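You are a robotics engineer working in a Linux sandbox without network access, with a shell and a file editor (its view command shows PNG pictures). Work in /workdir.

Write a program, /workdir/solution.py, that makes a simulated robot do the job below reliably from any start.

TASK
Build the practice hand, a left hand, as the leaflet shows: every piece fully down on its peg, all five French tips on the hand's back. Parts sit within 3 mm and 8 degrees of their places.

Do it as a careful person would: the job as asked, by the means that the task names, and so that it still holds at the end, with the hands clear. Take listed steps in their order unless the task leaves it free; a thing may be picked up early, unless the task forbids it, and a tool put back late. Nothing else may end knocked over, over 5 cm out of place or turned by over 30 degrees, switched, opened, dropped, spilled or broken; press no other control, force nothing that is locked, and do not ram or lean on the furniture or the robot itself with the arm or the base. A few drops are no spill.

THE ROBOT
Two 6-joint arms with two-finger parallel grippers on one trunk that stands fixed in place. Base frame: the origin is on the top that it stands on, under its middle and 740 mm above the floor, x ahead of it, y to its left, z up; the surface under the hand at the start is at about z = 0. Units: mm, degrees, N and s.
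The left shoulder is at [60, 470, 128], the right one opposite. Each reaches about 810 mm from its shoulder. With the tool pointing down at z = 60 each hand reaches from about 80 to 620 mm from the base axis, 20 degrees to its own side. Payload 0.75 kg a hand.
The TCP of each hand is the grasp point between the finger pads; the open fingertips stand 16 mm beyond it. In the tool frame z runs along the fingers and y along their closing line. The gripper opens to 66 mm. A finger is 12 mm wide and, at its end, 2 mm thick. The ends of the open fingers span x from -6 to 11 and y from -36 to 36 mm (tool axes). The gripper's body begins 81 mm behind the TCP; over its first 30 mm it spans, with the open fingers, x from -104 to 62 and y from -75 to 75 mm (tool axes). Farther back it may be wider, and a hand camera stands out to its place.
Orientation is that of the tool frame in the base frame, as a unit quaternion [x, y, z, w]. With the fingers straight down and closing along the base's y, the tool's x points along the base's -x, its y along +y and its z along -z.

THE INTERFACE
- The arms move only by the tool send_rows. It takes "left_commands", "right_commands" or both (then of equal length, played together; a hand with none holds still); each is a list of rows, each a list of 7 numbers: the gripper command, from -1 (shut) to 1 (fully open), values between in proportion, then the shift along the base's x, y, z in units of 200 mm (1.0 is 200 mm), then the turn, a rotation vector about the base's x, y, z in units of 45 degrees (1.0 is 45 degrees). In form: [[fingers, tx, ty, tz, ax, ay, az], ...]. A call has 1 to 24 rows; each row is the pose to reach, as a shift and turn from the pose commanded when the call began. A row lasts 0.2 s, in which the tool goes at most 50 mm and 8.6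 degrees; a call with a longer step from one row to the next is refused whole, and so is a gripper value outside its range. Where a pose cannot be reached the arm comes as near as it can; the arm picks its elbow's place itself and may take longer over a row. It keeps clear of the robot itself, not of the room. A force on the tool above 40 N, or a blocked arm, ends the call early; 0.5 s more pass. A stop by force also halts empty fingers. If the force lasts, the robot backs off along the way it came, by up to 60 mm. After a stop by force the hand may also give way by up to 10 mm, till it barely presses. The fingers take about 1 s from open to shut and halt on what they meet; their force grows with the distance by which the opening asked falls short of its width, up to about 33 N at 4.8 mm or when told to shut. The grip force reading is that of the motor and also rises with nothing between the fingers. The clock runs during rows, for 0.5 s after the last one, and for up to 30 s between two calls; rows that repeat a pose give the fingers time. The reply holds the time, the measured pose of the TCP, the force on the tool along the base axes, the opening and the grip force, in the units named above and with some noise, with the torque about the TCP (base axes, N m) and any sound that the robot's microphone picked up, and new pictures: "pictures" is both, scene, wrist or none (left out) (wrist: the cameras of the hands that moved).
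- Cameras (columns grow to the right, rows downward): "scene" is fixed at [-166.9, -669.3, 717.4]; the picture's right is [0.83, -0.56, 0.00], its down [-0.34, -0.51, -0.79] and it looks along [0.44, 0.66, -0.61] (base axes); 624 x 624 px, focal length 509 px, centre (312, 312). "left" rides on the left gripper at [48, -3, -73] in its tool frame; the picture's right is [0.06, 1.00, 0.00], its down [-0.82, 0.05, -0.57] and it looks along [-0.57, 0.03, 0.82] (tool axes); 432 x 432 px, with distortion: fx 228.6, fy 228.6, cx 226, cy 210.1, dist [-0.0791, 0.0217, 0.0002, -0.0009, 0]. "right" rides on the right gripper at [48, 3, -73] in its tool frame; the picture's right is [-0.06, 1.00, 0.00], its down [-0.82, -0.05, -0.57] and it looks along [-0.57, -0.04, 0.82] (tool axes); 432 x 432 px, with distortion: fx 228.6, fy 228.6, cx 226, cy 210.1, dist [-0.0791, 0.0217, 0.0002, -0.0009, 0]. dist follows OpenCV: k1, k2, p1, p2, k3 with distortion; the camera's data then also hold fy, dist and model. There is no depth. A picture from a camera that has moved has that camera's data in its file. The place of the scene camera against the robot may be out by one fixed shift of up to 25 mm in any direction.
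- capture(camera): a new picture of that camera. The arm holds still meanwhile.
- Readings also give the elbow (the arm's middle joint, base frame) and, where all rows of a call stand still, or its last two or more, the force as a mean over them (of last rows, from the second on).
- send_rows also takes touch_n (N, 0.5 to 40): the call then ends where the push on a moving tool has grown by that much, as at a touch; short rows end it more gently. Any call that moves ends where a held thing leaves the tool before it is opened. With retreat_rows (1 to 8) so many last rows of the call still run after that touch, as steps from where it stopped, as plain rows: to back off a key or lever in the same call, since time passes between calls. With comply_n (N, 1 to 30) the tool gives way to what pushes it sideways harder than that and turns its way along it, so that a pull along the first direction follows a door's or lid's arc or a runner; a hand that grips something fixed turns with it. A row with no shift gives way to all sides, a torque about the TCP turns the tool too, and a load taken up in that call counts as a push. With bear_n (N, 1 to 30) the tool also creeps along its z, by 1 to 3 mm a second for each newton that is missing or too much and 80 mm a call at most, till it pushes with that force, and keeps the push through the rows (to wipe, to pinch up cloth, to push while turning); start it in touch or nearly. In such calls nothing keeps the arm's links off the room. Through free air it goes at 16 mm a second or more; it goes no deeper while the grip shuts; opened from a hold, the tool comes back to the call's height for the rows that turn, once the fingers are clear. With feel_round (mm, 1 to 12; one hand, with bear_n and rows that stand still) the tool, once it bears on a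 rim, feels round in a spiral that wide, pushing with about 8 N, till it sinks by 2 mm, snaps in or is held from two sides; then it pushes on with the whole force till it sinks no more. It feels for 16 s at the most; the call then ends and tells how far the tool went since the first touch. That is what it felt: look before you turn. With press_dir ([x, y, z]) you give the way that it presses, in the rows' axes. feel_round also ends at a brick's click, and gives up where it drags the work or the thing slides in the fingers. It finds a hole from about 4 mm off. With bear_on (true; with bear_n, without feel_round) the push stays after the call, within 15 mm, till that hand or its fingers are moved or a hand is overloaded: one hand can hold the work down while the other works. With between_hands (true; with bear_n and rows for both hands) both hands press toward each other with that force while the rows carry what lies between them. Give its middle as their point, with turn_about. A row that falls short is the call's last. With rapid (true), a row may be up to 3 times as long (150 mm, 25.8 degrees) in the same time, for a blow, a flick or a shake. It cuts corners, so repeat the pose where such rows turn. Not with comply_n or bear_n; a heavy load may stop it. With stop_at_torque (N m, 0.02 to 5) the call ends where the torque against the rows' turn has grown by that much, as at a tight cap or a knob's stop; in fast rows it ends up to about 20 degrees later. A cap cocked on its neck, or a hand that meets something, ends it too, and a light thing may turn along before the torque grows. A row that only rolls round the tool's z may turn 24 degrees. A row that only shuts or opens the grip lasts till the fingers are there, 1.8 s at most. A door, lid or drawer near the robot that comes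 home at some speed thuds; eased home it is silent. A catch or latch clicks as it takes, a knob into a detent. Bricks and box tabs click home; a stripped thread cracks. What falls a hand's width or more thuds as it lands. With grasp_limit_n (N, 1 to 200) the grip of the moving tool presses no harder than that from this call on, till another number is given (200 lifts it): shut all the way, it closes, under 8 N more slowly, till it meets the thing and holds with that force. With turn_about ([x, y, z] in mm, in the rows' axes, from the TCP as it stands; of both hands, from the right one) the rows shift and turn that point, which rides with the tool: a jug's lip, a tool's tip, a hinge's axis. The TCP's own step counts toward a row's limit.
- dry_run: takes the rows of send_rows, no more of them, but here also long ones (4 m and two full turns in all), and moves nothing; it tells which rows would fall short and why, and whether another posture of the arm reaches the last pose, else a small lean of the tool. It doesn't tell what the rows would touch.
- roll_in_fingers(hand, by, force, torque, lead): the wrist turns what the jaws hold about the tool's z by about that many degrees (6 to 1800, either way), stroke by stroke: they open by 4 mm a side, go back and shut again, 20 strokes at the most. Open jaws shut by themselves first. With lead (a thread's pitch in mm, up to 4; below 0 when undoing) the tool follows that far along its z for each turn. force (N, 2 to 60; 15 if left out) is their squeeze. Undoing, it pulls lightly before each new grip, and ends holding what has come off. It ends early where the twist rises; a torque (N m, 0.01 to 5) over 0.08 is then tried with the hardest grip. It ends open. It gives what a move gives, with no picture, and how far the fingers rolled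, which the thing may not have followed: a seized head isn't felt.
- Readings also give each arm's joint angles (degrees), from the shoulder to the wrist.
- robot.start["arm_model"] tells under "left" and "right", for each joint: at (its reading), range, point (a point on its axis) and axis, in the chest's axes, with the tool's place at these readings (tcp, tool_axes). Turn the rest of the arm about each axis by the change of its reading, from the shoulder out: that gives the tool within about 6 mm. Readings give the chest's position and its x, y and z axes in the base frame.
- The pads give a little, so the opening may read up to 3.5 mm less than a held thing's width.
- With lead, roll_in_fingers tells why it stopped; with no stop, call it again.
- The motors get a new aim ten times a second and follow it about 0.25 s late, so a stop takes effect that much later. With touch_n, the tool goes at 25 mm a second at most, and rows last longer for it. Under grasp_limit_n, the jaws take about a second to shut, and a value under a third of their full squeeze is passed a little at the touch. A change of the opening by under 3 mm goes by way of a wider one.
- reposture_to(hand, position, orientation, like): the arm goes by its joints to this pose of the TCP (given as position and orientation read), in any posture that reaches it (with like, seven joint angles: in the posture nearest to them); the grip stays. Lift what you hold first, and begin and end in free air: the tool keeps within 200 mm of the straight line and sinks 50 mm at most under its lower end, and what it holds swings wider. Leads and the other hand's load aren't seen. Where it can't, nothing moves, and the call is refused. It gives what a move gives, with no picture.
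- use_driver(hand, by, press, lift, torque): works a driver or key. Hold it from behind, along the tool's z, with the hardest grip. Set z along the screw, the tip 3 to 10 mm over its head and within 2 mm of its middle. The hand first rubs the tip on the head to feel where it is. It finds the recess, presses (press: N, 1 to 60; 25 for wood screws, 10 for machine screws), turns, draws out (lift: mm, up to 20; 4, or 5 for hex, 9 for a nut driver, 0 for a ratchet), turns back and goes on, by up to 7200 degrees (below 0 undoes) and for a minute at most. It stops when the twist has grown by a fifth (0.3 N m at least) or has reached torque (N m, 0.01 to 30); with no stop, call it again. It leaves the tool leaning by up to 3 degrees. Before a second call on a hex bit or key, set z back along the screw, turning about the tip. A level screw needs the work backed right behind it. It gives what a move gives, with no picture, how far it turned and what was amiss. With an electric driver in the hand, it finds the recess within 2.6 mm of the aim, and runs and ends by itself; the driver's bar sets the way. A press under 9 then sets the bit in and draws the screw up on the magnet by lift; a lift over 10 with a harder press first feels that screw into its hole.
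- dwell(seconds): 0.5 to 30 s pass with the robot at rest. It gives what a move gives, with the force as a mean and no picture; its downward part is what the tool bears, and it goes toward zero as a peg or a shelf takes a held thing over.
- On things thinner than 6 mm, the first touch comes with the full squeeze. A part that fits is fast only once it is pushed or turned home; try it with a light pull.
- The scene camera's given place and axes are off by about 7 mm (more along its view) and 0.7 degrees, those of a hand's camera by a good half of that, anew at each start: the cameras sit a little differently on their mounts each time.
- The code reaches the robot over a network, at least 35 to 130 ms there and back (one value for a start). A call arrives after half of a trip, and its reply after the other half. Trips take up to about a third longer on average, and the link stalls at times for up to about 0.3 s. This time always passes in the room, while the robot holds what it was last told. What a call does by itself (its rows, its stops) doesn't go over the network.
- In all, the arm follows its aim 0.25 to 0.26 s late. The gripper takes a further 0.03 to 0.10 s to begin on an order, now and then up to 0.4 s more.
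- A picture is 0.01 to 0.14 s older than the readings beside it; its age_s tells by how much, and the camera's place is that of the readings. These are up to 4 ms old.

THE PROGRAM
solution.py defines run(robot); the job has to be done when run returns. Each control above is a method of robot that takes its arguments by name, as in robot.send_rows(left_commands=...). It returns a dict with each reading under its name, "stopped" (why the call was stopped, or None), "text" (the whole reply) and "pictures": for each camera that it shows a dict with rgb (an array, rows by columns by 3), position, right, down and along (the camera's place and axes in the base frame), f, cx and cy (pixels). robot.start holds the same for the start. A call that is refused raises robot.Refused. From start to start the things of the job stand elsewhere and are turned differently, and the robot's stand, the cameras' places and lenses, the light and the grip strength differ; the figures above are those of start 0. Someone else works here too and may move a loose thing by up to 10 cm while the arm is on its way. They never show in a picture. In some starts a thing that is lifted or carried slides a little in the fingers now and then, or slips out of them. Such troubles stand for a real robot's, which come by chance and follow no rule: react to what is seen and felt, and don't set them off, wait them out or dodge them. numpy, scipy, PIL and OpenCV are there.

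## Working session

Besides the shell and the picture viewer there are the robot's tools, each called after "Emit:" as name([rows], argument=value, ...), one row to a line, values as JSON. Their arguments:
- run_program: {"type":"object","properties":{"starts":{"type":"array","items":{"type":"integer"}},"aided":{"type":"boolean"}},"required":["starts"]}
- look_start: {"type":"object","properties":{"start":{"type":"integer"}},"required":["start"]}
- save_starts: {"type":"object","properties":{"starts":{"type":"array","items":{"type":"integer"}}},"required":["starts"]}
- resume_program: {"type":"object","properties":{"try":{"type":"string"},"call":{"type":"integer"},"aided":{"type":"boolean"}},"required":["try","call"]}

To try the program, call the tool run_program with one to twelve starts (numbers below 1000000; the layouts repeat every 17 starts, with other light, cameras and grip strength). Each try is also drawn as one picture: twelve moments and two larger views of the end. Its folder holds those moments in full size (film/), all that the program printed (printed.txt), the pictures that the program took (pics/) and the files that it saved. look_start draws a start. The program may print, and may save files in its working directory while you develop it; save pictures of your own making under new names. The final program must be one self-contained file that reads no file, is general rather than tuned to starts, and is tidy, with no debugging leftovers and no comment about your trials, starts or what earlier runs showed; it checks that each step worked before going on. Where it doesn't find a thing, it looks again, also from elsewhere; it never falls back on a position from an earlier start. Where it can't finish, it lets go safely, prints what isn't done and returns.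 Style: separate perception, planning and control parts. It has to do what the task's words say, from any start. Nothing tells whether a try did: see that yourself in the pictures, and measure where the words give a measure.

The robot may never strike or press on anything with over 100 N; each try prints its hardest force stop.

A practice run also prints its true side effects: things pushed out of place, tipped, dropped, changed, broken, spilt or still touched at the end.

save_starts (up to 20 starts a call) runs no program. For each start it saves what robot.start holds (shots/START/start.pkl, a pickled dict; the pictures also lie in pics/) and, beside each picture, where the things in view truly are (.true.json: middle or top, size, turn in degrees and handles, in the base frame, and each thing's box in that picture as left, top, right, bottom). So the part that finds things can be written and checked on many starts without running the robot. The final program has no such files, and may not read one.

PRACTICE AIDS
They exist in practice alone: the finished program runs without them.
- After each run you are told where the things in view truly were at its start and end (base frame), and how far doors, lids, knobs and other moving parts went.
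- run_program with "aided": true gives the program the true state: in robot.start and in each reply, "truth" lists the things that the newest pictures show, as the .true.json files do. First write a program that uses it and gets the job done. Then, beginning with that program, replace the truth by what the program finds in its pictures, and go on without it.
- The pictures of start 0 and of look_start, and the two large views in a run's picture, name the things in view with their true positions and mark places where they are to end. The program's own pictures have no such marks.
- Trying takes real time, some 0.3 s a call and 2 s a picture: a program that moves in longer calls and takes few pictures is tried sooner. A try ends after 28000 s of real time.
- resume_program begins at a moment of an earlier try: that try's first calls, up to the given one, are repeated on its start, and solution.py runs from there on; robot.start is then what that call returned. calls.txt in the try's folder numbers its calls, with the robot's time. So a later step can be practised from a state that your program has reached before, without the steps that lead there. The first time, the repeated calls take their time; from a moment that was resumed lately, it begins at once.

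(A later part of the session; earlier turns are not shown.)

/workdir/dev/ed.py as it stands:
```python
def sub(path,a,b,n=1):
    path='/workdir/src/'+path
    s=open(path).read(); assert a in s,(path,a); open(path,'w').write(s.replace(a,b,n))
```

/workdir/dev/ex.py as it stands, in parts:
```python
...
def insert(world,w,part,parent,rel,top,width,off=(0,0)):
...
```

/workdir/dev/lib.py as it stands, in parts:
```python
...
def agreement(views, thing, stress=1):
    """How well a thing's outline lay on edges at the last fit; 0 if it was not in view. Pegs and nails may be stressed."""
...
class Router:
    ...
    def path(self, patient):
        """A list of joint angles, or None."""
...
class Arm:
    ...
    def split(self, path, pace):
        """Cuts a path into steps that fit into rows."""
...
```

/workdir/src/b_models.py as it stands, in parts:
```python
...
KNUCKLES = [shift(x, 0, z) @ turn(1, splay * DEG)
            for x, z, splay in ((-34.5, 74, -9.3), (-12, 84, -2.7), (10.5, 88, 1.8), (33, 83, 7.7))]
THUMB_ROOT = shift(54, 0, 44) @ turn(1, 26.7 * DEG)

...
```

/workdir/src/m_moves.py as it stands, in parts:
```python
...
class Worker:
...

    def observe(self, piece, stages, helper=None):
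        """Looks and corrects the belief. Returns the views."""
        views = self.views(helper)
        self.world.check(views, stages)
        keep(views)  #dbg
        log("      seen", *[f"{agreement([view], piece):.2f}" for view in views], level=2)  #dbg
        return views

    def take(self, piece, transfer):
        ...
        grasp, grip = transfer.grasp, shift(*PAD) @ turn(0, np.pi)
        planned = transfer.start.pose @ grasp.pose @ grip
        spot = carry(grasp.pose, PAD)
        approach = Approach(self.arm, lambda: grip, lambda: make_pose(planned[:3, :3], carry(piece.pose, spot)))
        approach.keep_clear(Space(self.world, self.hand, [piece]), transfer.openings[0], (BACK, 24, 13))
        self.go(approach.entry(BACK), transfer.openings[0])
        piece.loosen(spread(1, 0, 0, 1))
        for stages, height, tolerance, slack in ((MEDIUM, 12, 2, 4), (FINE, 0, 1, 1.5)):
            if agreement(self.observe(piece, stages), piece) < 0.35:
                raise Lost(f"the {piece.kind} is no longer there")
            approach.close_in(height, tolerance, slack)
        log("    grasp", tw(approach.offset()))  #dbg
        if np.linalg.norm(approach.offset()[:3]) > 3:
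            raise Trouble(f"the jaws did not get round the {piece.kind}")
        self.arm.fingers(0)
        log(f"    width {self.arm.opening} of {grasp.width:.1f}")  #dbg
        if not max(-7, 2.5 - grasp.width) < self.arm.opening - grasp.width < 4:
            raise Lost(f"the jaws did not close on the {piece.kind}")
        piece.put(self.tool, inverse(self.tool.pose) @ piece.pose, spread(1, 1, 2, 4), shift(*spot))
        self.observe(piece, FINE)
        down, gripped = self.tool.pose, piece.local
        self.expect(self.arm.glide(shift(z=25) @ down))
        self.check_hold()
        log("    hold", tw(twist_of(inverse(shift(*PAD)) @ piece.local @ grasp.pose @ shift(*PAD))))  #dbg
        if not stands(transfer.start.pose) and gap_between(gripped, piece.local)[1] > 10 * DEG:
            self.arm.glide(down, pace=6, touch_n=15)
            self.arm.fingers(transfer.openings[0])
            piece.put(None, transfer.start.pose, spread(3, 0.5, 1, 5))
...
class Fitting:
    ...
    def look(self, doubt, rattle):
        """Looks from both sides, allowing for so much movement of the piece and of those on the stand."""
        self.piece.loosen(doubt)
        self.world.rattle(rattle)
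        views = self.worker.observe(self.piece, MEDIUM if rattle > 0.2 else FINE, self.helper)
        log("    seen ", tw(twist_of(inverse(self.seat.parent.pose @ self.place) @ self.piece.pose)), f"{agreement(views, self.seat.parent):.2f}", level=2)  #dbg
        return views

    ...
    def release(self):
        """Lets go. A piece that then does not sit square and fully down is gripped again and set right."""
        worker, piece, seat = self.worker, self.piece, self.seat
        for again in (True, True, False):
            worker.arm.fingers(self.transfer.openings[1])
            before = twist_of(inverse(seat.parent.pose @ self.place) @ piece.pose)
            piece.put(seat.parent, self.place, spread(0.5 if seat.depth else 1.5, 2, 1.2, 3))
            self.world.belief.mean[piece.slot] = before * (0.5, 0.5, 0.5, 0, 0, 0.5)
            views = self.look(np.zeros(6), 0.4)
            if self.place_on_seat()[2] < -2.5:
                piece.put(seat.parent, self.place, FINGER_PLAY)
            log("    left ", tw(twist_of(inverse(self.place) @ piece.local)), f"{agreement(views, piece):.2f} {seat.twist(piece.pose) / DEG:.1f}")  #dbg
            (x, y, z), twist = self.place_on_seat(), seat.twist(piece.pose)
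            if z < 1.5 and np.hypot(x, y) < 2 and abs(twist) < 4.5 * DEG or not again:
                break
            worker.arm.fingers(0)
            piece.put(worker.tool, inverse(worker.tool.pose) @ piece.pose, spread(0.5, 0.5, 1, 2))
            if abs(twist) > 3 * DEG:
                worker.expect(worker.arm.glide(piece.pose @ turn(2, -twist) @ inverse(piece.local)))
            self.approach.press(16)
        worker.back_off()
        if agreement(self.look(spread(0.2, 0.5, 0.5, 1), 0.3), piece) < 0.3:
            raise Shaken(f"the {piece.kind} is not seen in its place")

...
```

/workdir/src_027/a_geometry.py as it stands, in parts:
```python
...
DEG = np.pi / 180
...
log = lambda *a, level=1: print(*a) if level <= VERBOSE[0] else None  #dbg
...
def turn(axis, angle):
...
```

View /workdir/runs/027_start18/film.png

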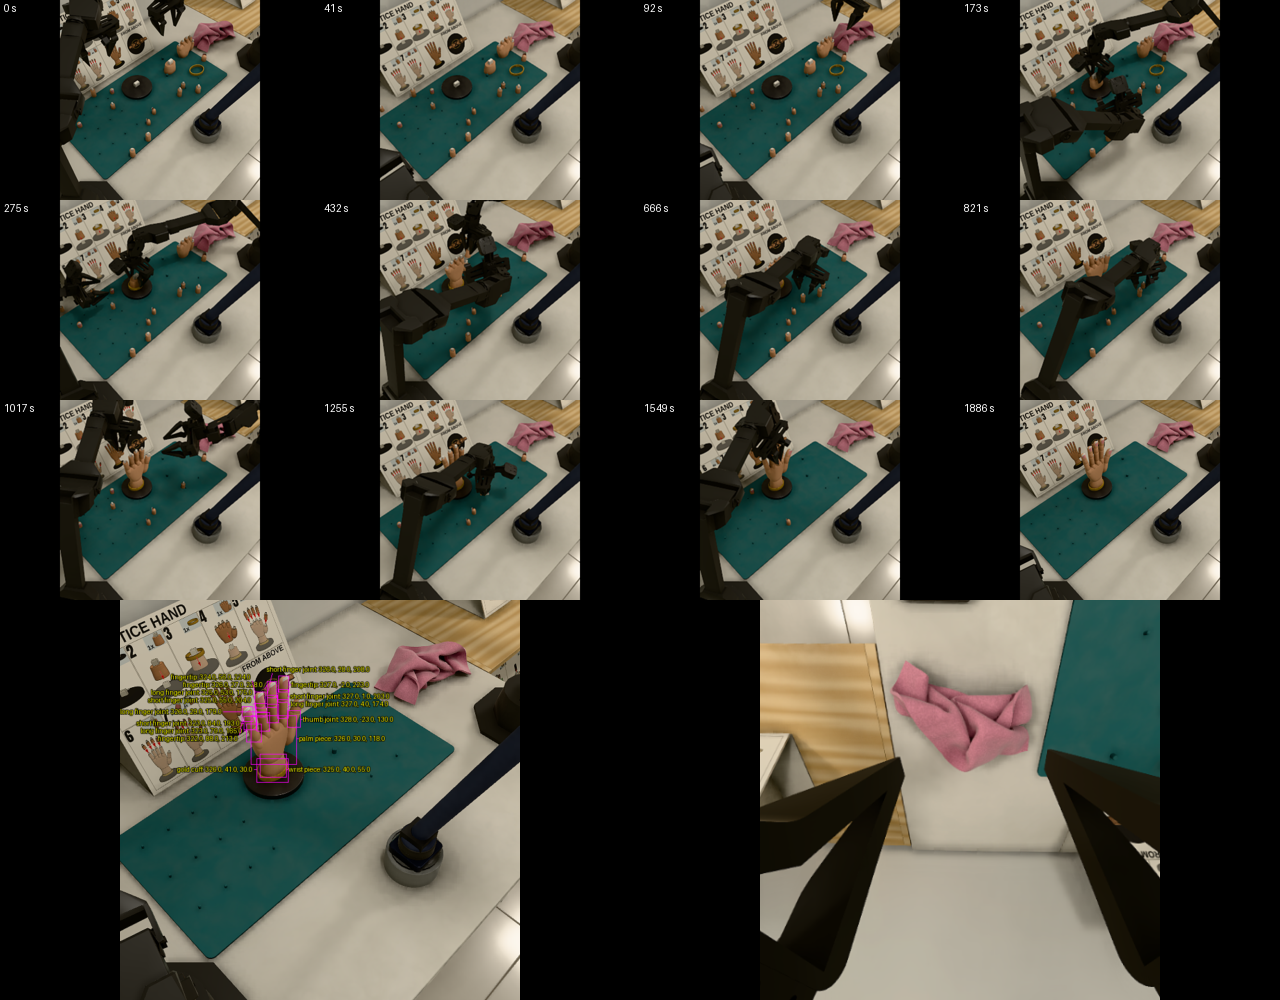

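```bash
cd /workdir && python - <<'E'
import sys; sys.path.insert(0,'dev')
from ed import sub
sub('b_models.py','((-34.5, 74, -9.3), (-12, 84, -2.7), (10.5, 88, 1.8), (33, 83, 7.7))','((-34.7, 74, -10.2), (-12.1, 84, -3), (10.5, 88, 1.6), (33, 83, 7.2))')
sub('b_models.py','turn(1, 26.7 * DEG)','turn(1, 27.8 * DEG)')
sub('m_moves.py','abs(twist) < 4.5 * DEG','abs(twist) < 4 * DEG')
E
cat src/a_geometry.py; sed -n 1,60p src/i_grasps.py; sed -n 230,270p src/i_grasps.py; sed -n 14,52p src/b_models.py; sed -n 146,172p src/b_models.py
```

```text
"""Builds the practice hand: wrist, cuff, palm, finger joints and tips, each pushed down on its peg.

Parts of this file: geometry, models, perception, planning, control, the job.
Lengths are in mm and angles in radians, unless a name says otherwise. A pose is a 4 x 4 matrix.
"""
import contextlib
import copy
import functools
import itertools

import cv2
import numpy as np
from scipy.optimize import least_squares
from scipy.spatial import ConvexHull
from scipy.spatial.distance import cdist
from scipy.spatial.transform import Rotation

# ======================================================================================== geometry

DEG = np.pi / 180
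HANDS = ("left", "right")
SIDE = {"left": -1, "right": 1}
OTHER = {"left": "right", "right": "left"}
VERBOSE = [1]  #dbg
log = lambda *a, level=1: print(*a) if level <= VERBOSE[0] else None  #dbg
keep = lambda *a: None  #dbg
tw = lambda t: ' '.join('%.1f' % v for v in t / [1, 1, 1, DEG, DEG, DEG])  #dbg


def shift(x=0.0, y=0.0, z=0.0):
    pose = np.eye(4)
    pose[:3, 3] = x, y, z
    return pose


def turn(axis, angle):
    pose = np.eye(4)
    i, j = (axis + 1) % 3, (axis + 2) % 3
    pose[i, i] = pose[j, j] = np.cos(angle)
    pose[j, i] = np.sin(angle)
    pose[i, j] = -pose[j, i]
    return pose


def make_pose(rotation, position):
    pose = np.eye(4)
    pose[:3, :3], pose[:3, 3] = rotation, position
    return pose


def inverse(pose):
    return make_pose(pose[:3, :3].T, -pose[:3, :3].T @ pose[:3, 3])


def carry(pose, points):
    return np.asarray(points, float) @ pose[:3, :3].T + pose[:3, 3]


def nudge(twist):
    """The pose of a small shift and rotation vector."""
    return make_pose(cv2.Rodrigues(np.array(twist[3:], float))[0], twist[:3])


def twist_of(pose):
    return np.r_[pose[:3, 3], Rotation.from_matrix(pose[:3, :3]).as_rotvec()]


def adjoint(pose):
    """Takes a twist in the pose's own axes to the outer frame."""
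    rotation, (x, y, z) = pose[:3, :3], pose[:3, 3]
    matrix = np.zeros((6, 6))
    matrix[:3, :3] = matrix[3:, 3:] = rotation
    matrix[:3, 3:] = np.array([[0, -z, y], [z, 0, -x], [-y, x, 0]]) @ rotation
    return matrix


def gap_between(a, b):
    """Distance and angle between two poses."""
    twist = twist_of(inverse(a) @ b)
    return np.linalg.norm(twist[:3]), np.linalg.norm(twist[3:])


def blend(a, b, share):
    twist = twist_of(inverse(a) @ b)
    return a @ nudge(twist * share)


def unit(vector):
    return np.asarray(vector, float) / max(np.linalg.norm(vector), 1e-9)


def wrap(angle, period=2 * np.pi):
    return (angle + period / 2) % period - period / 2


def yaw_of(pose):
    return np.arctan2(pose[1, 0], pose[0, 0])


def lean_of(pose):
    return np.arccos(np.clip(pose[2, 2], -1, 1))


SHOULDER = {hand: np.array([60.0, -470.0 * SIDE[hand], 128.0]) for hand in HANDS}
UPPER_ARM, FOREARM, HAND_LENGTH = (59.55, 0.0, 300.0), 300.0, 199.7
JOINT_AXES = (2, 1, 1, 2, 1, 2)


def joint_frames(hand, joints):
    """The frame behind each joint, and that of the tool."""
    links = (SHOULDER[hand], (0, 0, 0), UPPER_ARM, (0, 0, FOREARM), (0, 0, 0), (0, 0, 0))
    pose, frames = np.eye(4), []
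    for link, axis, angle in zip(links, JOINT_AXES, joints):
        pose = pose @ shift(*link) @ turn(axis, angle * (SIDE[hand] if axis == 2 else 1))
        frames.append(pose)
    return frames + [pose @ shift(z=HAND_LENGTH)]


def tool_pose(hand, joints):
    return joint_frames(hand, joints)[-1]


def joint_twists(hand, frames):
    """Column by column, the twist (base frame) that each joint gives."""
    columns = []
    for frame, axis in zip(frames, JOINT_AXES):
        direction = frame[:3, axis] * (SIDE[hand] if axis == 2 else 1)
        x, y, z = frame[:3, 3]
        a, b, c = direction
        columns.append((y * c - z * b, z * a - x * c, x * b - y * a, a, b, c))
    return np.array(columns).T


def joints_for(hand, poses):
    """Joint angles (elbow up, wrist bent down) that give one or many tool poses; nan out of reach."""
    x, y, z = np.moveaxis(poses[..., :3, 3] - poses[..., :3, 2] * HAND_LENGTH - SHOULDER[hand], -1, 0)
    upper, crook = np.hypot(UPPER_ARM[0], UPPER_ARM[2]), np.arctan2(UPPER_ARM[0], UPPER_ARM[2])
    cosine = (x * x + y * y + z * z - upper ** 2 - FOREARM ** 2) / (2 * upper * FOREARM)
    bend, swing = np.arccos(np.where(abs(cosine) > 1, np.nan, cosine)), np.arctan2(y, x)
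    raised = np.arctan2(np.hypot(x, y), z) - np.arctan2(FOREARM * np.sin(bend), upper + FOREARM * np.cos(bend))
    cs, ss, cp, sp = np.cos(swing), np.sin(swing), np.cos(raised + bend), np.sin(raised + bend)
    rest = np.einsum("ij...,...jk->ik...", [[cs * cp, ss * cp, -sp], [-ss, cs, 0 * cs], [cs * sp, ss * sp, cp]],
                     poses[..., :3, :3])
    side = SIDE[hand]
    return np.stack([side * swing, raised - crook, bend + crook, side * np.arctan2(rest[1, 2], rest[0, 2]),
                     np.arccos(np.clip(rest[2, 2], -1, 1)), side * np.arctan2(rest[2, 1], -rest[2, 0])], -1)
# ================================================================================ planning: grasps

BACK = 38.0
GRIP_HEIGHT = {"wrist piece": 24, "cuff": 6, "palm": 48, "thumb joint": 14, "long joint": 18, "short joint": 11.5,
               "fingertip": 11, "thumb tip": 12.5}


class Grasp:
    """A pose of the tool in a piece's frame, with the jaws' edges centred on the piece at some place of it."""

    def __init__(self, kind, place, spin, tilt, cost, span=45):
        pose = place @ facing(spin, tilt) @ shift(*-PAD) @ shift(z=2.5 * (abs(tilt) > 70 * DEG))
        faces = []
        for side in (-1, 1):
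            eyes = carry(pose, [PAD + (x, side * span, z) for x in (-4, 0, 4) for z in (0, -2.5)])
            way = -side * pose[None, :3, 1]
            faces.append(side * (span - min(solid.entry(eye, way)[0] for eye in eyes for solid in SHAPES[kind])))
        self.pose, self.width, self.cost = pose @ shift(y=np.mean(faces)), faces[1] - faces[0], cost
        cloud = np.pad(np.vstack([CLOUDS[kind], CORNERS[kind]]), ((0, 0), (0, 1)))
        widths = {min(OPEN, round(self.width + extra)) for extra in (22, 14, 8) if self.width < OPEN - 7}
        self.openings = [width for width in sorted(widths, reverse=True)
                         if min(jaw_shell(width).distance(self.pose, cloud), BODY_SHELL.distance(self.pose, cloud) - 3) > 1.5]
        self.load = Shell([(HULLS[kind], inverse(self.pose))])

    def slipped(self, held):
        """The same grasp, with the piece as it now sits in the jaws."""
        grasp = copy.copy(self)
        grasp.pose, grasp.load = inverse(held.local), Shell([(HULLS[held.kind], held.local)])
        return grasp


class Push:
    """A pose of the shut jaws behind a piece, in its frame. It is planned for as a grasp is."""
    openings, width, load = [0], 0, None

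    def __init__(self, pose, cost):
        self.pose, self.cost = pose, cost


def pushes_for(kind, pose, frame):
    """Pushes along the x axis of a frame that lies just over the floor, under the piece's middle."""
    cloud, pushes = carry(inverse(frame) @ pose, CLOUDS[kind]), []
    for share, yaw, tilt in itertools.product((0, -0.3, 0.3), np.arange(0, 360, 45) * DEG, np.array([-25, 0, 25]) * DEG):
        y = share * np.ptp(cloud[:, 1])
        tool = shift(cloud[abs(cloud[:, 1] - y) < 15, 0].min() - 18, y) @ facing(yaw, tilt) @ shift(*-PAD)
        if min(shell.distance(tool, np.pad(cloud, ((0, 0), (0, 1)))) for shell in (jaw_shell(0), BODY_SHELL)) > 3:
            pushes.append(Push(inverse(pose) @ frame @ tool, 3 * abs(share) + abs(tilt)))
    return pushes


def tilt_cost(tilt):
    return 0.4 * ((tilt - 12 * DEG) / (30 * DEG)) ** 2


@functools.lru_cache(None)
def standing_grasps(kind):
    spins = {"wrist piece": (0, 90, 180), "cuff": (0, 20, 160, 180), "palm": (0, 180)}.get(kind, (0, 15, 30, 60, 90, 120, 150, 165, 180))
    return [Grasp(kind, shift(z=GRIP_HEIGHT[kind]), spin * DEG, tilt, tilt_cost(tilt) + 1.2 * abs(np.sin(spin * DEG)))
            for spin in {way * spin % 360 for spin in spins for way in (-1, 1)}
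            for tilt in np.array([-35, -20, -5, 8, 20, 32, 45]) * DEG]

    def aside(self, coming):
        """To a spot that is free even when the coming seats are filled."""
        grasps = grasps_for(self.kind, self.start.pose)
        spots = Planner(self.world, self.piece, coming).stopovers(np.eye(4) if stands(self.start.pose) else self.start.pose)
        ends = [station for stations in spots for station in stations if np.linalg.norm(station.pose[:2, 3] - self.start.pose[:2, 3]) > 60]
        return self.transfer(self.start, ends, grasps) if grasps else None

    def shove(self):
        """A push along the floor, roughly toward a free spot and not against the board's edge; or None."""
        pose, middle, space = self.start.pose, self.piece.middle, self.spaces["right"]
        x, y, _ = min((spot - middle for spot in self.spots()), key=np.linalg.norm)
        hull, cloud = Shell([(HULLS[self.kind], pose)]), carry(pose, CLOUDS[self.kind])
        for veer in DICE.normal(size=40) * np.linspace(30, 130, 40) * DEG:
            frame = shift(*middle[:2], BOARD_TOP + 5) @ turn(2, np.arctan2(y, x) + veer)
            step, slide = shift(*60 * frame[:3, 0]), shift(*42 * frame[:3, 0])
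            before, after = (np.sum(floor_under(space.board, points) > points[:, 2] + 1) for points in (cloud, carry(slide, cloud)))
            if after <= before and hull.distance(slide, space.balls) > min(3, hull.distance(np.eye(4), space.balls)):
                pushes = pushes_for(self.kind, pose, frame)
                transfer = pushes and self.transfer(self.start, [Station(step @ pose)], pushes)
                if transfer:
                    return transfer
        return None

    def refuge(self, hand, grasp):
        """A transfer that stands the piece, which this hand holds, on a free spot; or None."""
        space = self.spaces[hand]
        options = [(station.strains(space, [grasp])[0], station) for stations in self.stopovers(np.eye(4)) for station in stations]
        for cost, station in sorted(options, key=lambda option: option[0]):
            leaving = np.isfinite(cost) and station.opening(space, grasp)
            if leaving:
                return Transfer(hand, grasp, self.start, station, (leaving[0], leaving[0]), cost)
        return None



class Solid:
    """A convex solid of one stuff."""

    def __init__(self, points, stuff=GREY, traced=True):
        self.points, self.stuff, self.traced = np.array(points, float), stuff, traced
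        self.planes = np.unique(ConvexHull(self.points).equations.round(4), axis=0).astype(np.float32)
        self.middle = (self.points.min(0) + self.points.max(0)) / 2
        self.radius = np.linalg.norm(self.points - self.middle, axis=1).max()

    def entry(self, eye, rays):
        """How far along each ray it is entered; inf where the ray misses."""
        slope = self.planes[:, :3] @ rays.T.astype(np.float32)
        height = (self.planes[:, :3] @ eye.astype(np.float32) + self.planes[:, 3])[:, None]
        with np.errstate(divide="ignore", invalid="ignore"):
            reach = -height / slope
        near = np.where(slope < 0, reach, 0).max(0)
        far = np.where(slope >= 0, reach, np.inf).min(0)
        return np.where(near < far, near, np.inf)

    def distance(self, points):
        """A lower bound of each point's distance; below zero inside."""
        return (np.float32(points) @ self.planes[:, :3].T + self.planes[:, 3]).max(1)


def oval(a, b, z, x=0.0, y=0.0, power=2.28, count=28):
    angles = np.arange(count) * 2 * np.pi / count
    ring = np.c_[np.cos(angles), np.sin(angles)]
    return np.c_[np.sign(ring) * abs(ring) ** (2 / power) * (a, b) + (x, y), np.full(count, z)]


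def loft(rings, **style):
    return np.vstack([oval(*ring, **style) for ring in rings])


def box(xs, ys, zs):
    return np.array(list(itertools.product(xs, ys, zs)), float)



def floor_under(board, points, rim=0.0):
    """The height of the board or the table at these points."""
    return BOARD_TOP * (abs(carry(inverse(board), points)[..., :2]) < np.array(BOARD_SIZE) / 2 + rim).all(-1)


def stands(pose):
    return lean_of(pose) < 30 * DEG


OPEN = 66.0
PAD = np.array([3.6, 0, 16.8])
JAW_RINGS = ((-1.3, 8.6, 0.05, 1.7, 16.8), (-19.6, 19.1, 5.15, 24.6, -35))


def jaw_solids(side):
    """The wedge of one finger and the carriage behind it, from the plane in which the tips meet."""
    wedge = np.vstack([box((x0, x1), (side * y0, side * y1), (z,)) for x0, x1, y0, y1, z in JAW_RINGS])
    root = np.vstack([box((-21, 21), (side * 4.5, side * 48), (-38,)), box((-31, 25), (side * 6.5, side * 48), (-75,))])
    return [Solid(wedge, JAW), Solid(root, JAW, False)]


JAWS = {side: jaw_solids(side) for side in (-1, 1)}
```

```bash
cd /workdir && cat > dev/final.py <<'E'
import glob,re,ast,sys
parts=[]
for f in sorted(glob.glob('/workdir/src/[a-y]_*.py')):
    parts.append(''.join(l for l in open(f) if not l.rstrip().endswith('#dbg')).strip('\n'))
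text=re.sub(r'\n{4,}','\n\n\n','\n\n\n'.join(parts))+'\n'
tree=ast.parse(text)
names=[n.id for n in ast.walk(tree) if isinstance(n,ast.Name) and isinstance(n.ctx,ast.Load)]+[n.attr for n in ast.walk(tree) if isinstance(n,ast.Attribute) and isinstance(n.ctx,ast.Load)]
defs=[n.name for n in ast.walk(tree) if isinstance(n,(ast.FunctionDef,ast.ClassDef))]+[a.asname or a.name for n in ast.walk(tree) if isinstance(n,(ast.Import,ast.ImportFrom)) for a in n.names]
defs+=[n.attr for n in ast.walk(tree) if isinstance(n,ast.Attribute) and isinstance(n.ctx,ast.Store)]
defs+=[n.id for n in ast.walk(tree) if isinstance(n,ast.Name) and isinstance(n.ctx,ast.Store)]+[n.arg for n in ast.walk(tree) if isinstance(n,ast.arg)]
import builtins
print('unused',sorted({d for d in defs if d not in names and not d.startswith('_')}))
print('undefined',sorted({n.id for n in ast.walk(tree) if isinstance(n,ast.Name)}-set(defs)-set(dir(builtins))-{h.name for h in ast.walk(tree) if isinstance(h,ast.ExceptHandler)}))
for fn in ast.walk(tree):
    if isinstance(fn,ast.FunctionDef):
        st={n.id for n in ast.walk(fn) if isinstance(n,ast.Name) and isinstance(n.ctx,ast.Store)}|{a.arg for a in fn.args.args}
        ld={n.id for n in ast.walk(fn) if isinstance(n,ast.Name) and isinstance(n.ctx,ast.Load)}
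        if st-ld-{'_','self'}: print('  local unused',fn.name,st-ld-{'_','self'})
L=text.split('\n'); print(len(L),'lines;',sum(len(l)>120 for l in L),'over 120')
open(sys.argv[1] if len(sys.argv)>1 else '/tmp/final.py','w').write(text)
E
python dev/final.py; awk 'length>120 && !/#dbg$/ {c[FILENAME]++} END {for (f in c) print f,c[f]}' src/*.py
```

```text
unused ['least_squares', 'run']
undefined []
  local unused observe {'piece'}
  local unused release {'views'}
2518 lines; 73 over 120
src/e_world.py 4
src/n_scout.py 4
src/f_finding.py 17
src/k_control.py 8
src/m_moves.py 4
src/p_job.py 5
src/i_grasps.py 16
src/h_looks.py 2
src/g_space.py 6
src/b_models.py 4
src/d_belief.py 2
src/c_tracing.py 1
```

```bash
cd /workdir && python - <<'E'
import sys; sys.path.insert(0,'dev')
from ed import sub
sub('a_geometry.py','from scipy.optimize import least_squares\n','')
sub('m_moves.py','''    def observe(self, piece, stages, helper=None):''','''    def observe(self, stages, helper=None):''')
sub('m_moves.py','''        log("      seen", *[f"{agreement([view], piece):.2f}" for view in views], level=2)  #dbg
''','''        self.last = views  #dbg
''')
sub('m_moves.py','''            if agreement(self.observe(piece, stages), piece) < 0.35:
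''','''            views = self.observe(stages)
            log(f"      seen {agreement(views, piece):.2f} peg {agreement(views, piece, 100):.2f}", level=2)  #dbg
            if agreement(views, piece) < 0.35:
''')
sub('m_moves.py','self.observe(piece, FINE)','self.observe(FINE)')
sub('m_moves.py','''self.worker.observe(self.piece, MEDIUM if rattle > 0.2 else FINE, self.helper)
''','''self.worker.observe(MEDIUM if rattle > 0.2 else FINE, self.helper)
        log("      seen", *[f"{agreement([view], self.piece):.2f}" for view in views], level=2)  #dbg
''')
sub('m_moves.py','''            views = self.look(np.zeros(6), 0.4)''','''            self.look(np.zeros(6), 0.4)''')
sub('m_moves.py','''f"{agreement(views, piece):.2f} {seat.twist''','''f"{agreement(worker.last, piece):.2f} {seat.twist''')
E
grep -n -H '' src/*.py | awk -F: '{l=$0; sub(/^[^:]*:[^:]*:/,"",l); if (length(l)>120 && l !~ /#dbg$/) print $1":"$2": "l}' | sed 's/src\///; s/_[a-z]*.py//'
```

```text
b:73:     rings = ((21.9, 17.1, 0), (31.5, 16.6, 18), (40.8, 14.9, 45), (42, 13.1, 62), (39.7, 10.7, 71), (26.7, 4.9, 77, 6.3))
b:100:     "thumb joint": joint_solids(((11.5, 10.4, 0), (11.2, 10.3, 6.9), (10.95, 10.2, 16.5), (11.1, 9.85, 27.5)), 28, THUMB_PEG),
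b:101:     "long joint": joint_solids(((9.35, 8.9, 0), (9.1, 8.7, 8.9), (9.05, 8.75, 21.4), (8.95, 8.55, 35.7)), 36, FINGER_PEG),
b:134:             points += [(a * i + b * j + c * (count - i - j)) / count for i in range(count + 1) for j in range(count + 1 - i)]
c:78:         return cv2.remap(self.image, uv[..., 0], uv[..., 1], cv2.INTER_LINEAR, borderMode=cv2.BORDER_REPLICATE) * self.balance
d:47:             self.mean[live] = start + np.linalg.solve(system, prior @ (pull[live] + weight[pairs] @ (self.mean[live] - start)))
d:60:         outer, slopes = self.parent.locate(stances) if self.parent else (np.eye(4), np.zeros((6, len(self.belief.mean))))
e:2:     return make_pose(Rotation.from_matrix(np.c_[shot["right"], shot["down"], shot["along"]]).as_matrix(), shot["position"])
e:17: PLAYS = {"wrist piece": spread(0.3, 0.15, 0.25, 1.3), "palm": spread(0.3, 0.15, 0.25, 1.3), "cuff": spread(1.5, 0.4, 1, 3)}
e:25:         self.tools = {hand: Tool(self.belief, hand, read_joints(start, hand), start[hand + "_gripper_width"]) for hand in HANDS}
e:26:         self.cameras = {"scene": Frame(self.belief, None, shot_pose(start["pictures"]["scene"]), spread(17, 20, 0.7, 0.7))}
f:70:         return self.picture.colours(xy), cv2.remap(self.free, self.cells(xy), None, cv2.INTER_NEAREST) & self.picture.shows(xy)
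f:100:         (dark, seen), (light, also) = (sight.colours(np.array([carry(pose @ SHEET, ring) for pose in poses])) for ring in rings)
f:109:         rest.sort(key=lambda entry: entry[1] * min([0.6] + [np.linalg.norm(entry[0].way(place) - s.way(place)) for s, _ in chosen]))
f:126:         like = sight.sample(grid) * (np.linalg.norm(grid - sight.pose[:3, 3], axis=2) * sight.picture.pixel < 2.4)[..., None]
f:137:     """A piece's pose on the floor with its middle over the origin: standing, or lying on the side that the roll gives."""
f:170:             gains = (skin + 0.5 * pink + 0.3 * gold - floor, plain * board - teal, pink + 0.6 * skin - floor, gold + 0.2 * skin - floor)
f:171:             self.layers.append((sight.pose[:3, 3], np.float32(gains) * np.float32(worth * abs(sight.way(place)[2]) * step ** 2)))
f:180:             shadows = [((eye + (points - eye) * (eye[2] - corner[2]) / (eye[2] - points[:, 2:]) - corner)[:, :2] / self.step)
f:192:         return Guess(guess.kind, guess.roll, guess.yaw, guess.place + np.r_[np.subtract(at, margin), 0] * self.step, score)
f:219:     guess = best_of(matcher.match(Guess(guess.kind, guess.roll, guess.yaw + more, guess.place), 3) for more in range(-12, 13, 4))
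f:221:         guess = best_of(matcher.match(Guess(guess.kind, roll, guess.yaw, guess.place), 3) for roll in range(0, circle, 30))
f:236:     """How well a thing's outline lay on edges at the last fit; 0 if it was not in view. Pegs and nails may be stressed."""
f:268:     """Adds the guess whose colours and outline together match best. A joint is nearly round, so its peg tells its turn."""
f:278:     """Fits a held piece anew, as it may have slid, swung or spun between the jaws. Tells how well its outline was found."""
f:284:         starts += [(pad @ turn(1, way * swing) @ inverse(pad) @ anchor, 0.06 + 0.001 * swing) for swing in (10, 20, 32, 45, 60, 75)]
f:289:         tries.append((agreement(views, piece, 2) - doubt, agreement(views, piece), piece.anchor, belief.mean.copy(), belief.cov.copy()))
f:333:                 [share * min(1, 2 * seen) for sight, _ in chosen for share, seen in [sight.support(guesses[0].kind, guesses[0].pose)]]) > 0.55:
g:70:         balls += [np.c_[oval(a, a, z, power=2, count=32) + foot, np.full(32, 15)] for a, z in ((97, 5), (57, 25), (57, 46), (57, 67))]
g:84:         self.hand, self.tool, self.board, self.setbacks = hand, world.tools[hand], world.board.pose, world.setbacks[hand]
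g:89:         things = [thing for thing in world.things if thing.kind != "board" and thing not in without and thing.parent is not self.tool]
g:96:                 balls += [np.c_[grip, np.full(len(grip), 25)], arm_balls(other.hand, other.stance.joints) + (0, 0, 0, 15)]
g:109:         return min(shell.distance(pose, self.balls), (points[:, 2] - self.floor(points)).min(), self.walls(points).min())
g:172:         outs, ins = ([self.tool.readings_for(shift(z=rise) @ pose @ shift(z=-back)) for rise, back in exits] for pose, _ in self.ends)
h:4:     near_limits = np.maximum(0, [35 * DEG - wrist, wrist - 112 * DEG, 45 * DEG - elbow, elbow - 162 * DEG, abs(spin) - 155 * DEG])
h:38:     placed = [(HULLS[thing.kind], thing.pose) for thing in world.things if thing.kind != "board" and thing not in without]
i:22:                          if min(jaw_shell(width).distance(self.pose, cloud), BODY_SHELL.distance(self.pose, cloud) - 3) > 1.5]
i:43:     for share, yaw, tilt in itertools.product((0, -0.3, 0.3), np.arange(0, 360, 45) * DEG, np.array([-25, 0, 25]) * DEG):
i:57:     spins = {"wrist piece": (0, 90, 180), "cuff": (0, 20, 160, 180), "palm": (0, 180)}.get(kind, (0, 15, 30, 60, 90, 120, 150, 165, 180))
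i:72:                   for seat in (*KNUCKLES, THUMB_ROOT) for z, tilts in ((5 + 1.2 * (seat is THUMB_ROOT), (36, 44, 52, 60)), (9.5, (80, 90, 100)))]
i:90:     return (np.linalg.norm(relative[:, :3, 3], axis=1) < 20) & (np.trace(relative, axis1=1, axis2=2) > 2 + 2 * np.cos(20 * DEG))
i:105:             joints = space.tool.rough_readings(np.array([self.pose @ poses, self.pose @ poses @ shift(z=-BACK), self.above @ poses]))
i:118:             rooms = {opening: min(space.room(joints, opening) for joints in (at, (at + back) / 2, back)) for opening in grasp.openings}
i:120:             if rooms[opening] > 1.5 and min(space.room(above, grasp.width, grasp.load), space.room((at + above) / 2, grasp.width)) > 1:
i:183:         return [[Station(shift(*spot) @ turn(2, yaw) @ centred) for yaw in np.arange(0, 360, 20) * DEG] for spot in self.spots()]
i:195:             bounds = [self.rough(self.start, [station], grasps) + self.rough(station, ends, onward_grasps) for station in stations]
i:204:         """Straight onto the seat, else to stand on a spot from which it can go there, else to lie where it can be stood up."""
i:215:             return direct if direct and direct.cost < cost + 1 else first or self.transfer(self.start, sum(upright, []), grasps)
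i:234:         spots = Planner(self.world, self.piece, coming).stopovers(np.eye(4) if stands(self.start.pose) else self.start.pose)
i:235:         ends = [station for stations in spots for station in stations if np.linalg.norm(station.pose[:2, 3] - self.start.pose[:2, 3]) > 60]
i:246:             before, after = (np.sum(floor_under(space.board, points) > points[:, 2] + 1) for points in (cloud, carry(slide, cloud)))
i:257:         options = [(station.strains(space, [grasp])[0], station) for stations in self.stopovers(np.eye(4)) for station in stations]
k:56:         self.aim = self.aim - (excess - expected) * (1.0 if reply["stopped"] or abs(last - before).max() > 3 * DEG else 0.7)
k:74:             self.world.note(hand, joints if np.allclose(joints, coarse, atol=DEG) else coarse, self.reply[hand + "_gripper_width"])
k:82:             turned = np.cumsum([gap_between(tool_pose(self.hand, a), tool_pose(self.hand, b))[1] for a, b in zip([self.joints] + steps, steps)])
k:120:         self.trio = min(self.TRIOS, key=lambda trio: np.linalg.norm(np.linalg.pinv(levers[:, trio])) * (1 + (trio != self.TRIOS[0])))
k:147:         """Has the three joints take over at the first of these heights that leaves the arm room, or else at the last."""
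k:154:             return self.tool.readings_for(shift(*(height - self.ceiling) * self.goal()[:3, 2]) @ self.tool.pose_at(joints))
k:167:         changes = np.array([self.stepped(before, np.multiply(step, (1, 1, n / count))) - before for n in range(1, count + 1)])
k:168:         if abs(np.diff(changes, axis=0, prepend=0)).max() > 4 * DEG or not 10 * DEG < (before + changes[-1])[4] < 125 * DEG:
m:60:         postures = list(itertools.islice(viewpoints(self.world, space, np.array(target), distance, wish, lowest, room), 3))
m:61:         return any(self.travel(joints, OPEN, space) for joints in postures) or any(self.travel(joints, OPEN, space, True) for joints in postures[:1])
m:143:         here, there = (space.room(joints, self.arm.opening) for joints in (self.arm.joints, self.tool.readings_for(back)))
m:219:         clear = unhidden(world, mouth, [self.piece, self.seat.parent], 70 * DEG, self.worker.hand, mouth - self.piece.pose[:3, 3])
n:39:             world.balance[name][:] = white_balance([view.picture.image for view in world.views if view.camera is camera])
n:56:         for hand in sorted(HANDS, key=lambda hand: np.linalg.norm((SHOULDER[hand] - place)[:2]) + 1000 * (place[1] * SIDE[hand] > 120)):
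n:59:                 if not worker.face(place, distance + tallest - 50, lambda way: clear(way) + 5 * sameness(way, ways), tallest + 25):
n:104:                 if worker.face(carry(stand.pose, (0, 0, 150)), 260, toward(SIDE[hand] * azimuth * DEG, lean * DEG), 100, 25):
p:49:     longs = [Seat(f"{name} finger's long joint", "long joint", palm, place, 11) for name, place in zip(fingers, KNUCKLES)]
p:50:     shorts = [Seat(f"{name} finger's short joint", "short joint", below, shift(z=36), 11) for name, below in zip(fingers, longs)]
p:85:             found = self.fresh_look(min(pieces, key=lambda piece: (piece.failures // 2, not piece.under_way, not stands(piece.pose))))
p:177:             near = [other for other in self.world.loose() if other is not piece and np.linalg.norm(other.middle - piece.middle) < 110]
p:233:         print("The practice hand is built." if self.seats and not faults else "Not done: " + ("; ".join(faults) or "the whole hand"))
```

```bash
cd /workdir; wc -l src/*.py; cat dev/final.py; cat dev/mk.sh; cat solution.py
```

```text
   145 src/a_geometry.py
   170 src/b_models.py
   182 src/c_tracing.py
   202 src/d_belief.py
   117 src/e_world.py
   349 src/f_finding.py
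   212 src/g_space.py
    51 src/h_looks.py
   264 src/i_grasps.py
   200 src/k_control.py
   302 src/m_moves.py
   120 src/n_scout.py
   242 src/p_job.py
  2556 total
import glob,re,ast,sys
parts=[]
for f in sorted(glob.glob('/workdir/src/[a-y]_*.py')):
    parts.append(''.join(l for l in open(f) if not l.rstrip().endswith('#dbg')).strip('\n'))
text=re.sub(r'\n{4,}','\n\n\n','\n\n\n'.join(parts))+'\n'
tree=ast.parse(text)
names=[n.id for n in ast.walk(tree) if isinstance(n,ast.Name) and isinstance(n.ctx,ast.Load)]+[n.attr for n in ast.walk(tree) if isinstance(n,ast.Attribute) and isinstance(n.ctx,ast.Load)]
defs=[n.name for n in ast.walk(tree) if isinstance(n,(ast.FunctionDef,ast.ClassDef))]+[a.asname or a.name for n in ast.walk(tree) if isinstance(n,(ast.Import,ast.ImportFrom)) for a in n.names]
defs+=[n.attr for n in ast.walk(tree) if isinstance(n,ast.Attribute) and isinstance(n.ctx,ast.Store)]
defs+=[n.id for n in ast.walk(tree) if isinstance(n,ast.Name) and isinstance(n.ctx,ast.Store)]+[n.arg for n in ast.walk(tree) if isinstance(n,ast.arg)]
import builtins
print('unused',sorted({d for d in defs if d not in names and not d.startswith('_')}))
print('undefined',sorted({n.id for n in ast.walk(tree) if isinstance(n,ast.Name)}-set(defs)-set(dir(builtins))-{h.name for h in ast.walk(tree) if isinstance(h,ast.ExceptHandler)}))
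for fn in ast.walk(tree):
    if isinstance(fn,ast.FunctionDef):
        st={n.id for n in ast.walk(fn) if isinstance(n,ast.Name) and isinstance(n.ctx,ast.Store)}|{a.arg for a in fn.args.args}
        ld={n.id for n in ast.walk(fn) if isinstance(n,ast.Name) and isinstance(n.ctx,ast.Load)}
        if st-ld-{'_','self'}: print('  local unused',fn.name,st-ld-{'_','self'})
L=text.split('\n'); print(len(L),'lines;',sum(len(l)>120 for l in L),'over 120')
open(sys.argv[1] if len(sys.argv)>1 else '/tmp/final.py','w').write(text)
#!/bin/bash
# concatenates the source parts
cd /workdir; cat src/[a-y]_*.py > dev/lib.py
import sys; sys.path.insert(0,'/workdir/dev')
from dbg import *
drive(globals(),2900)
```

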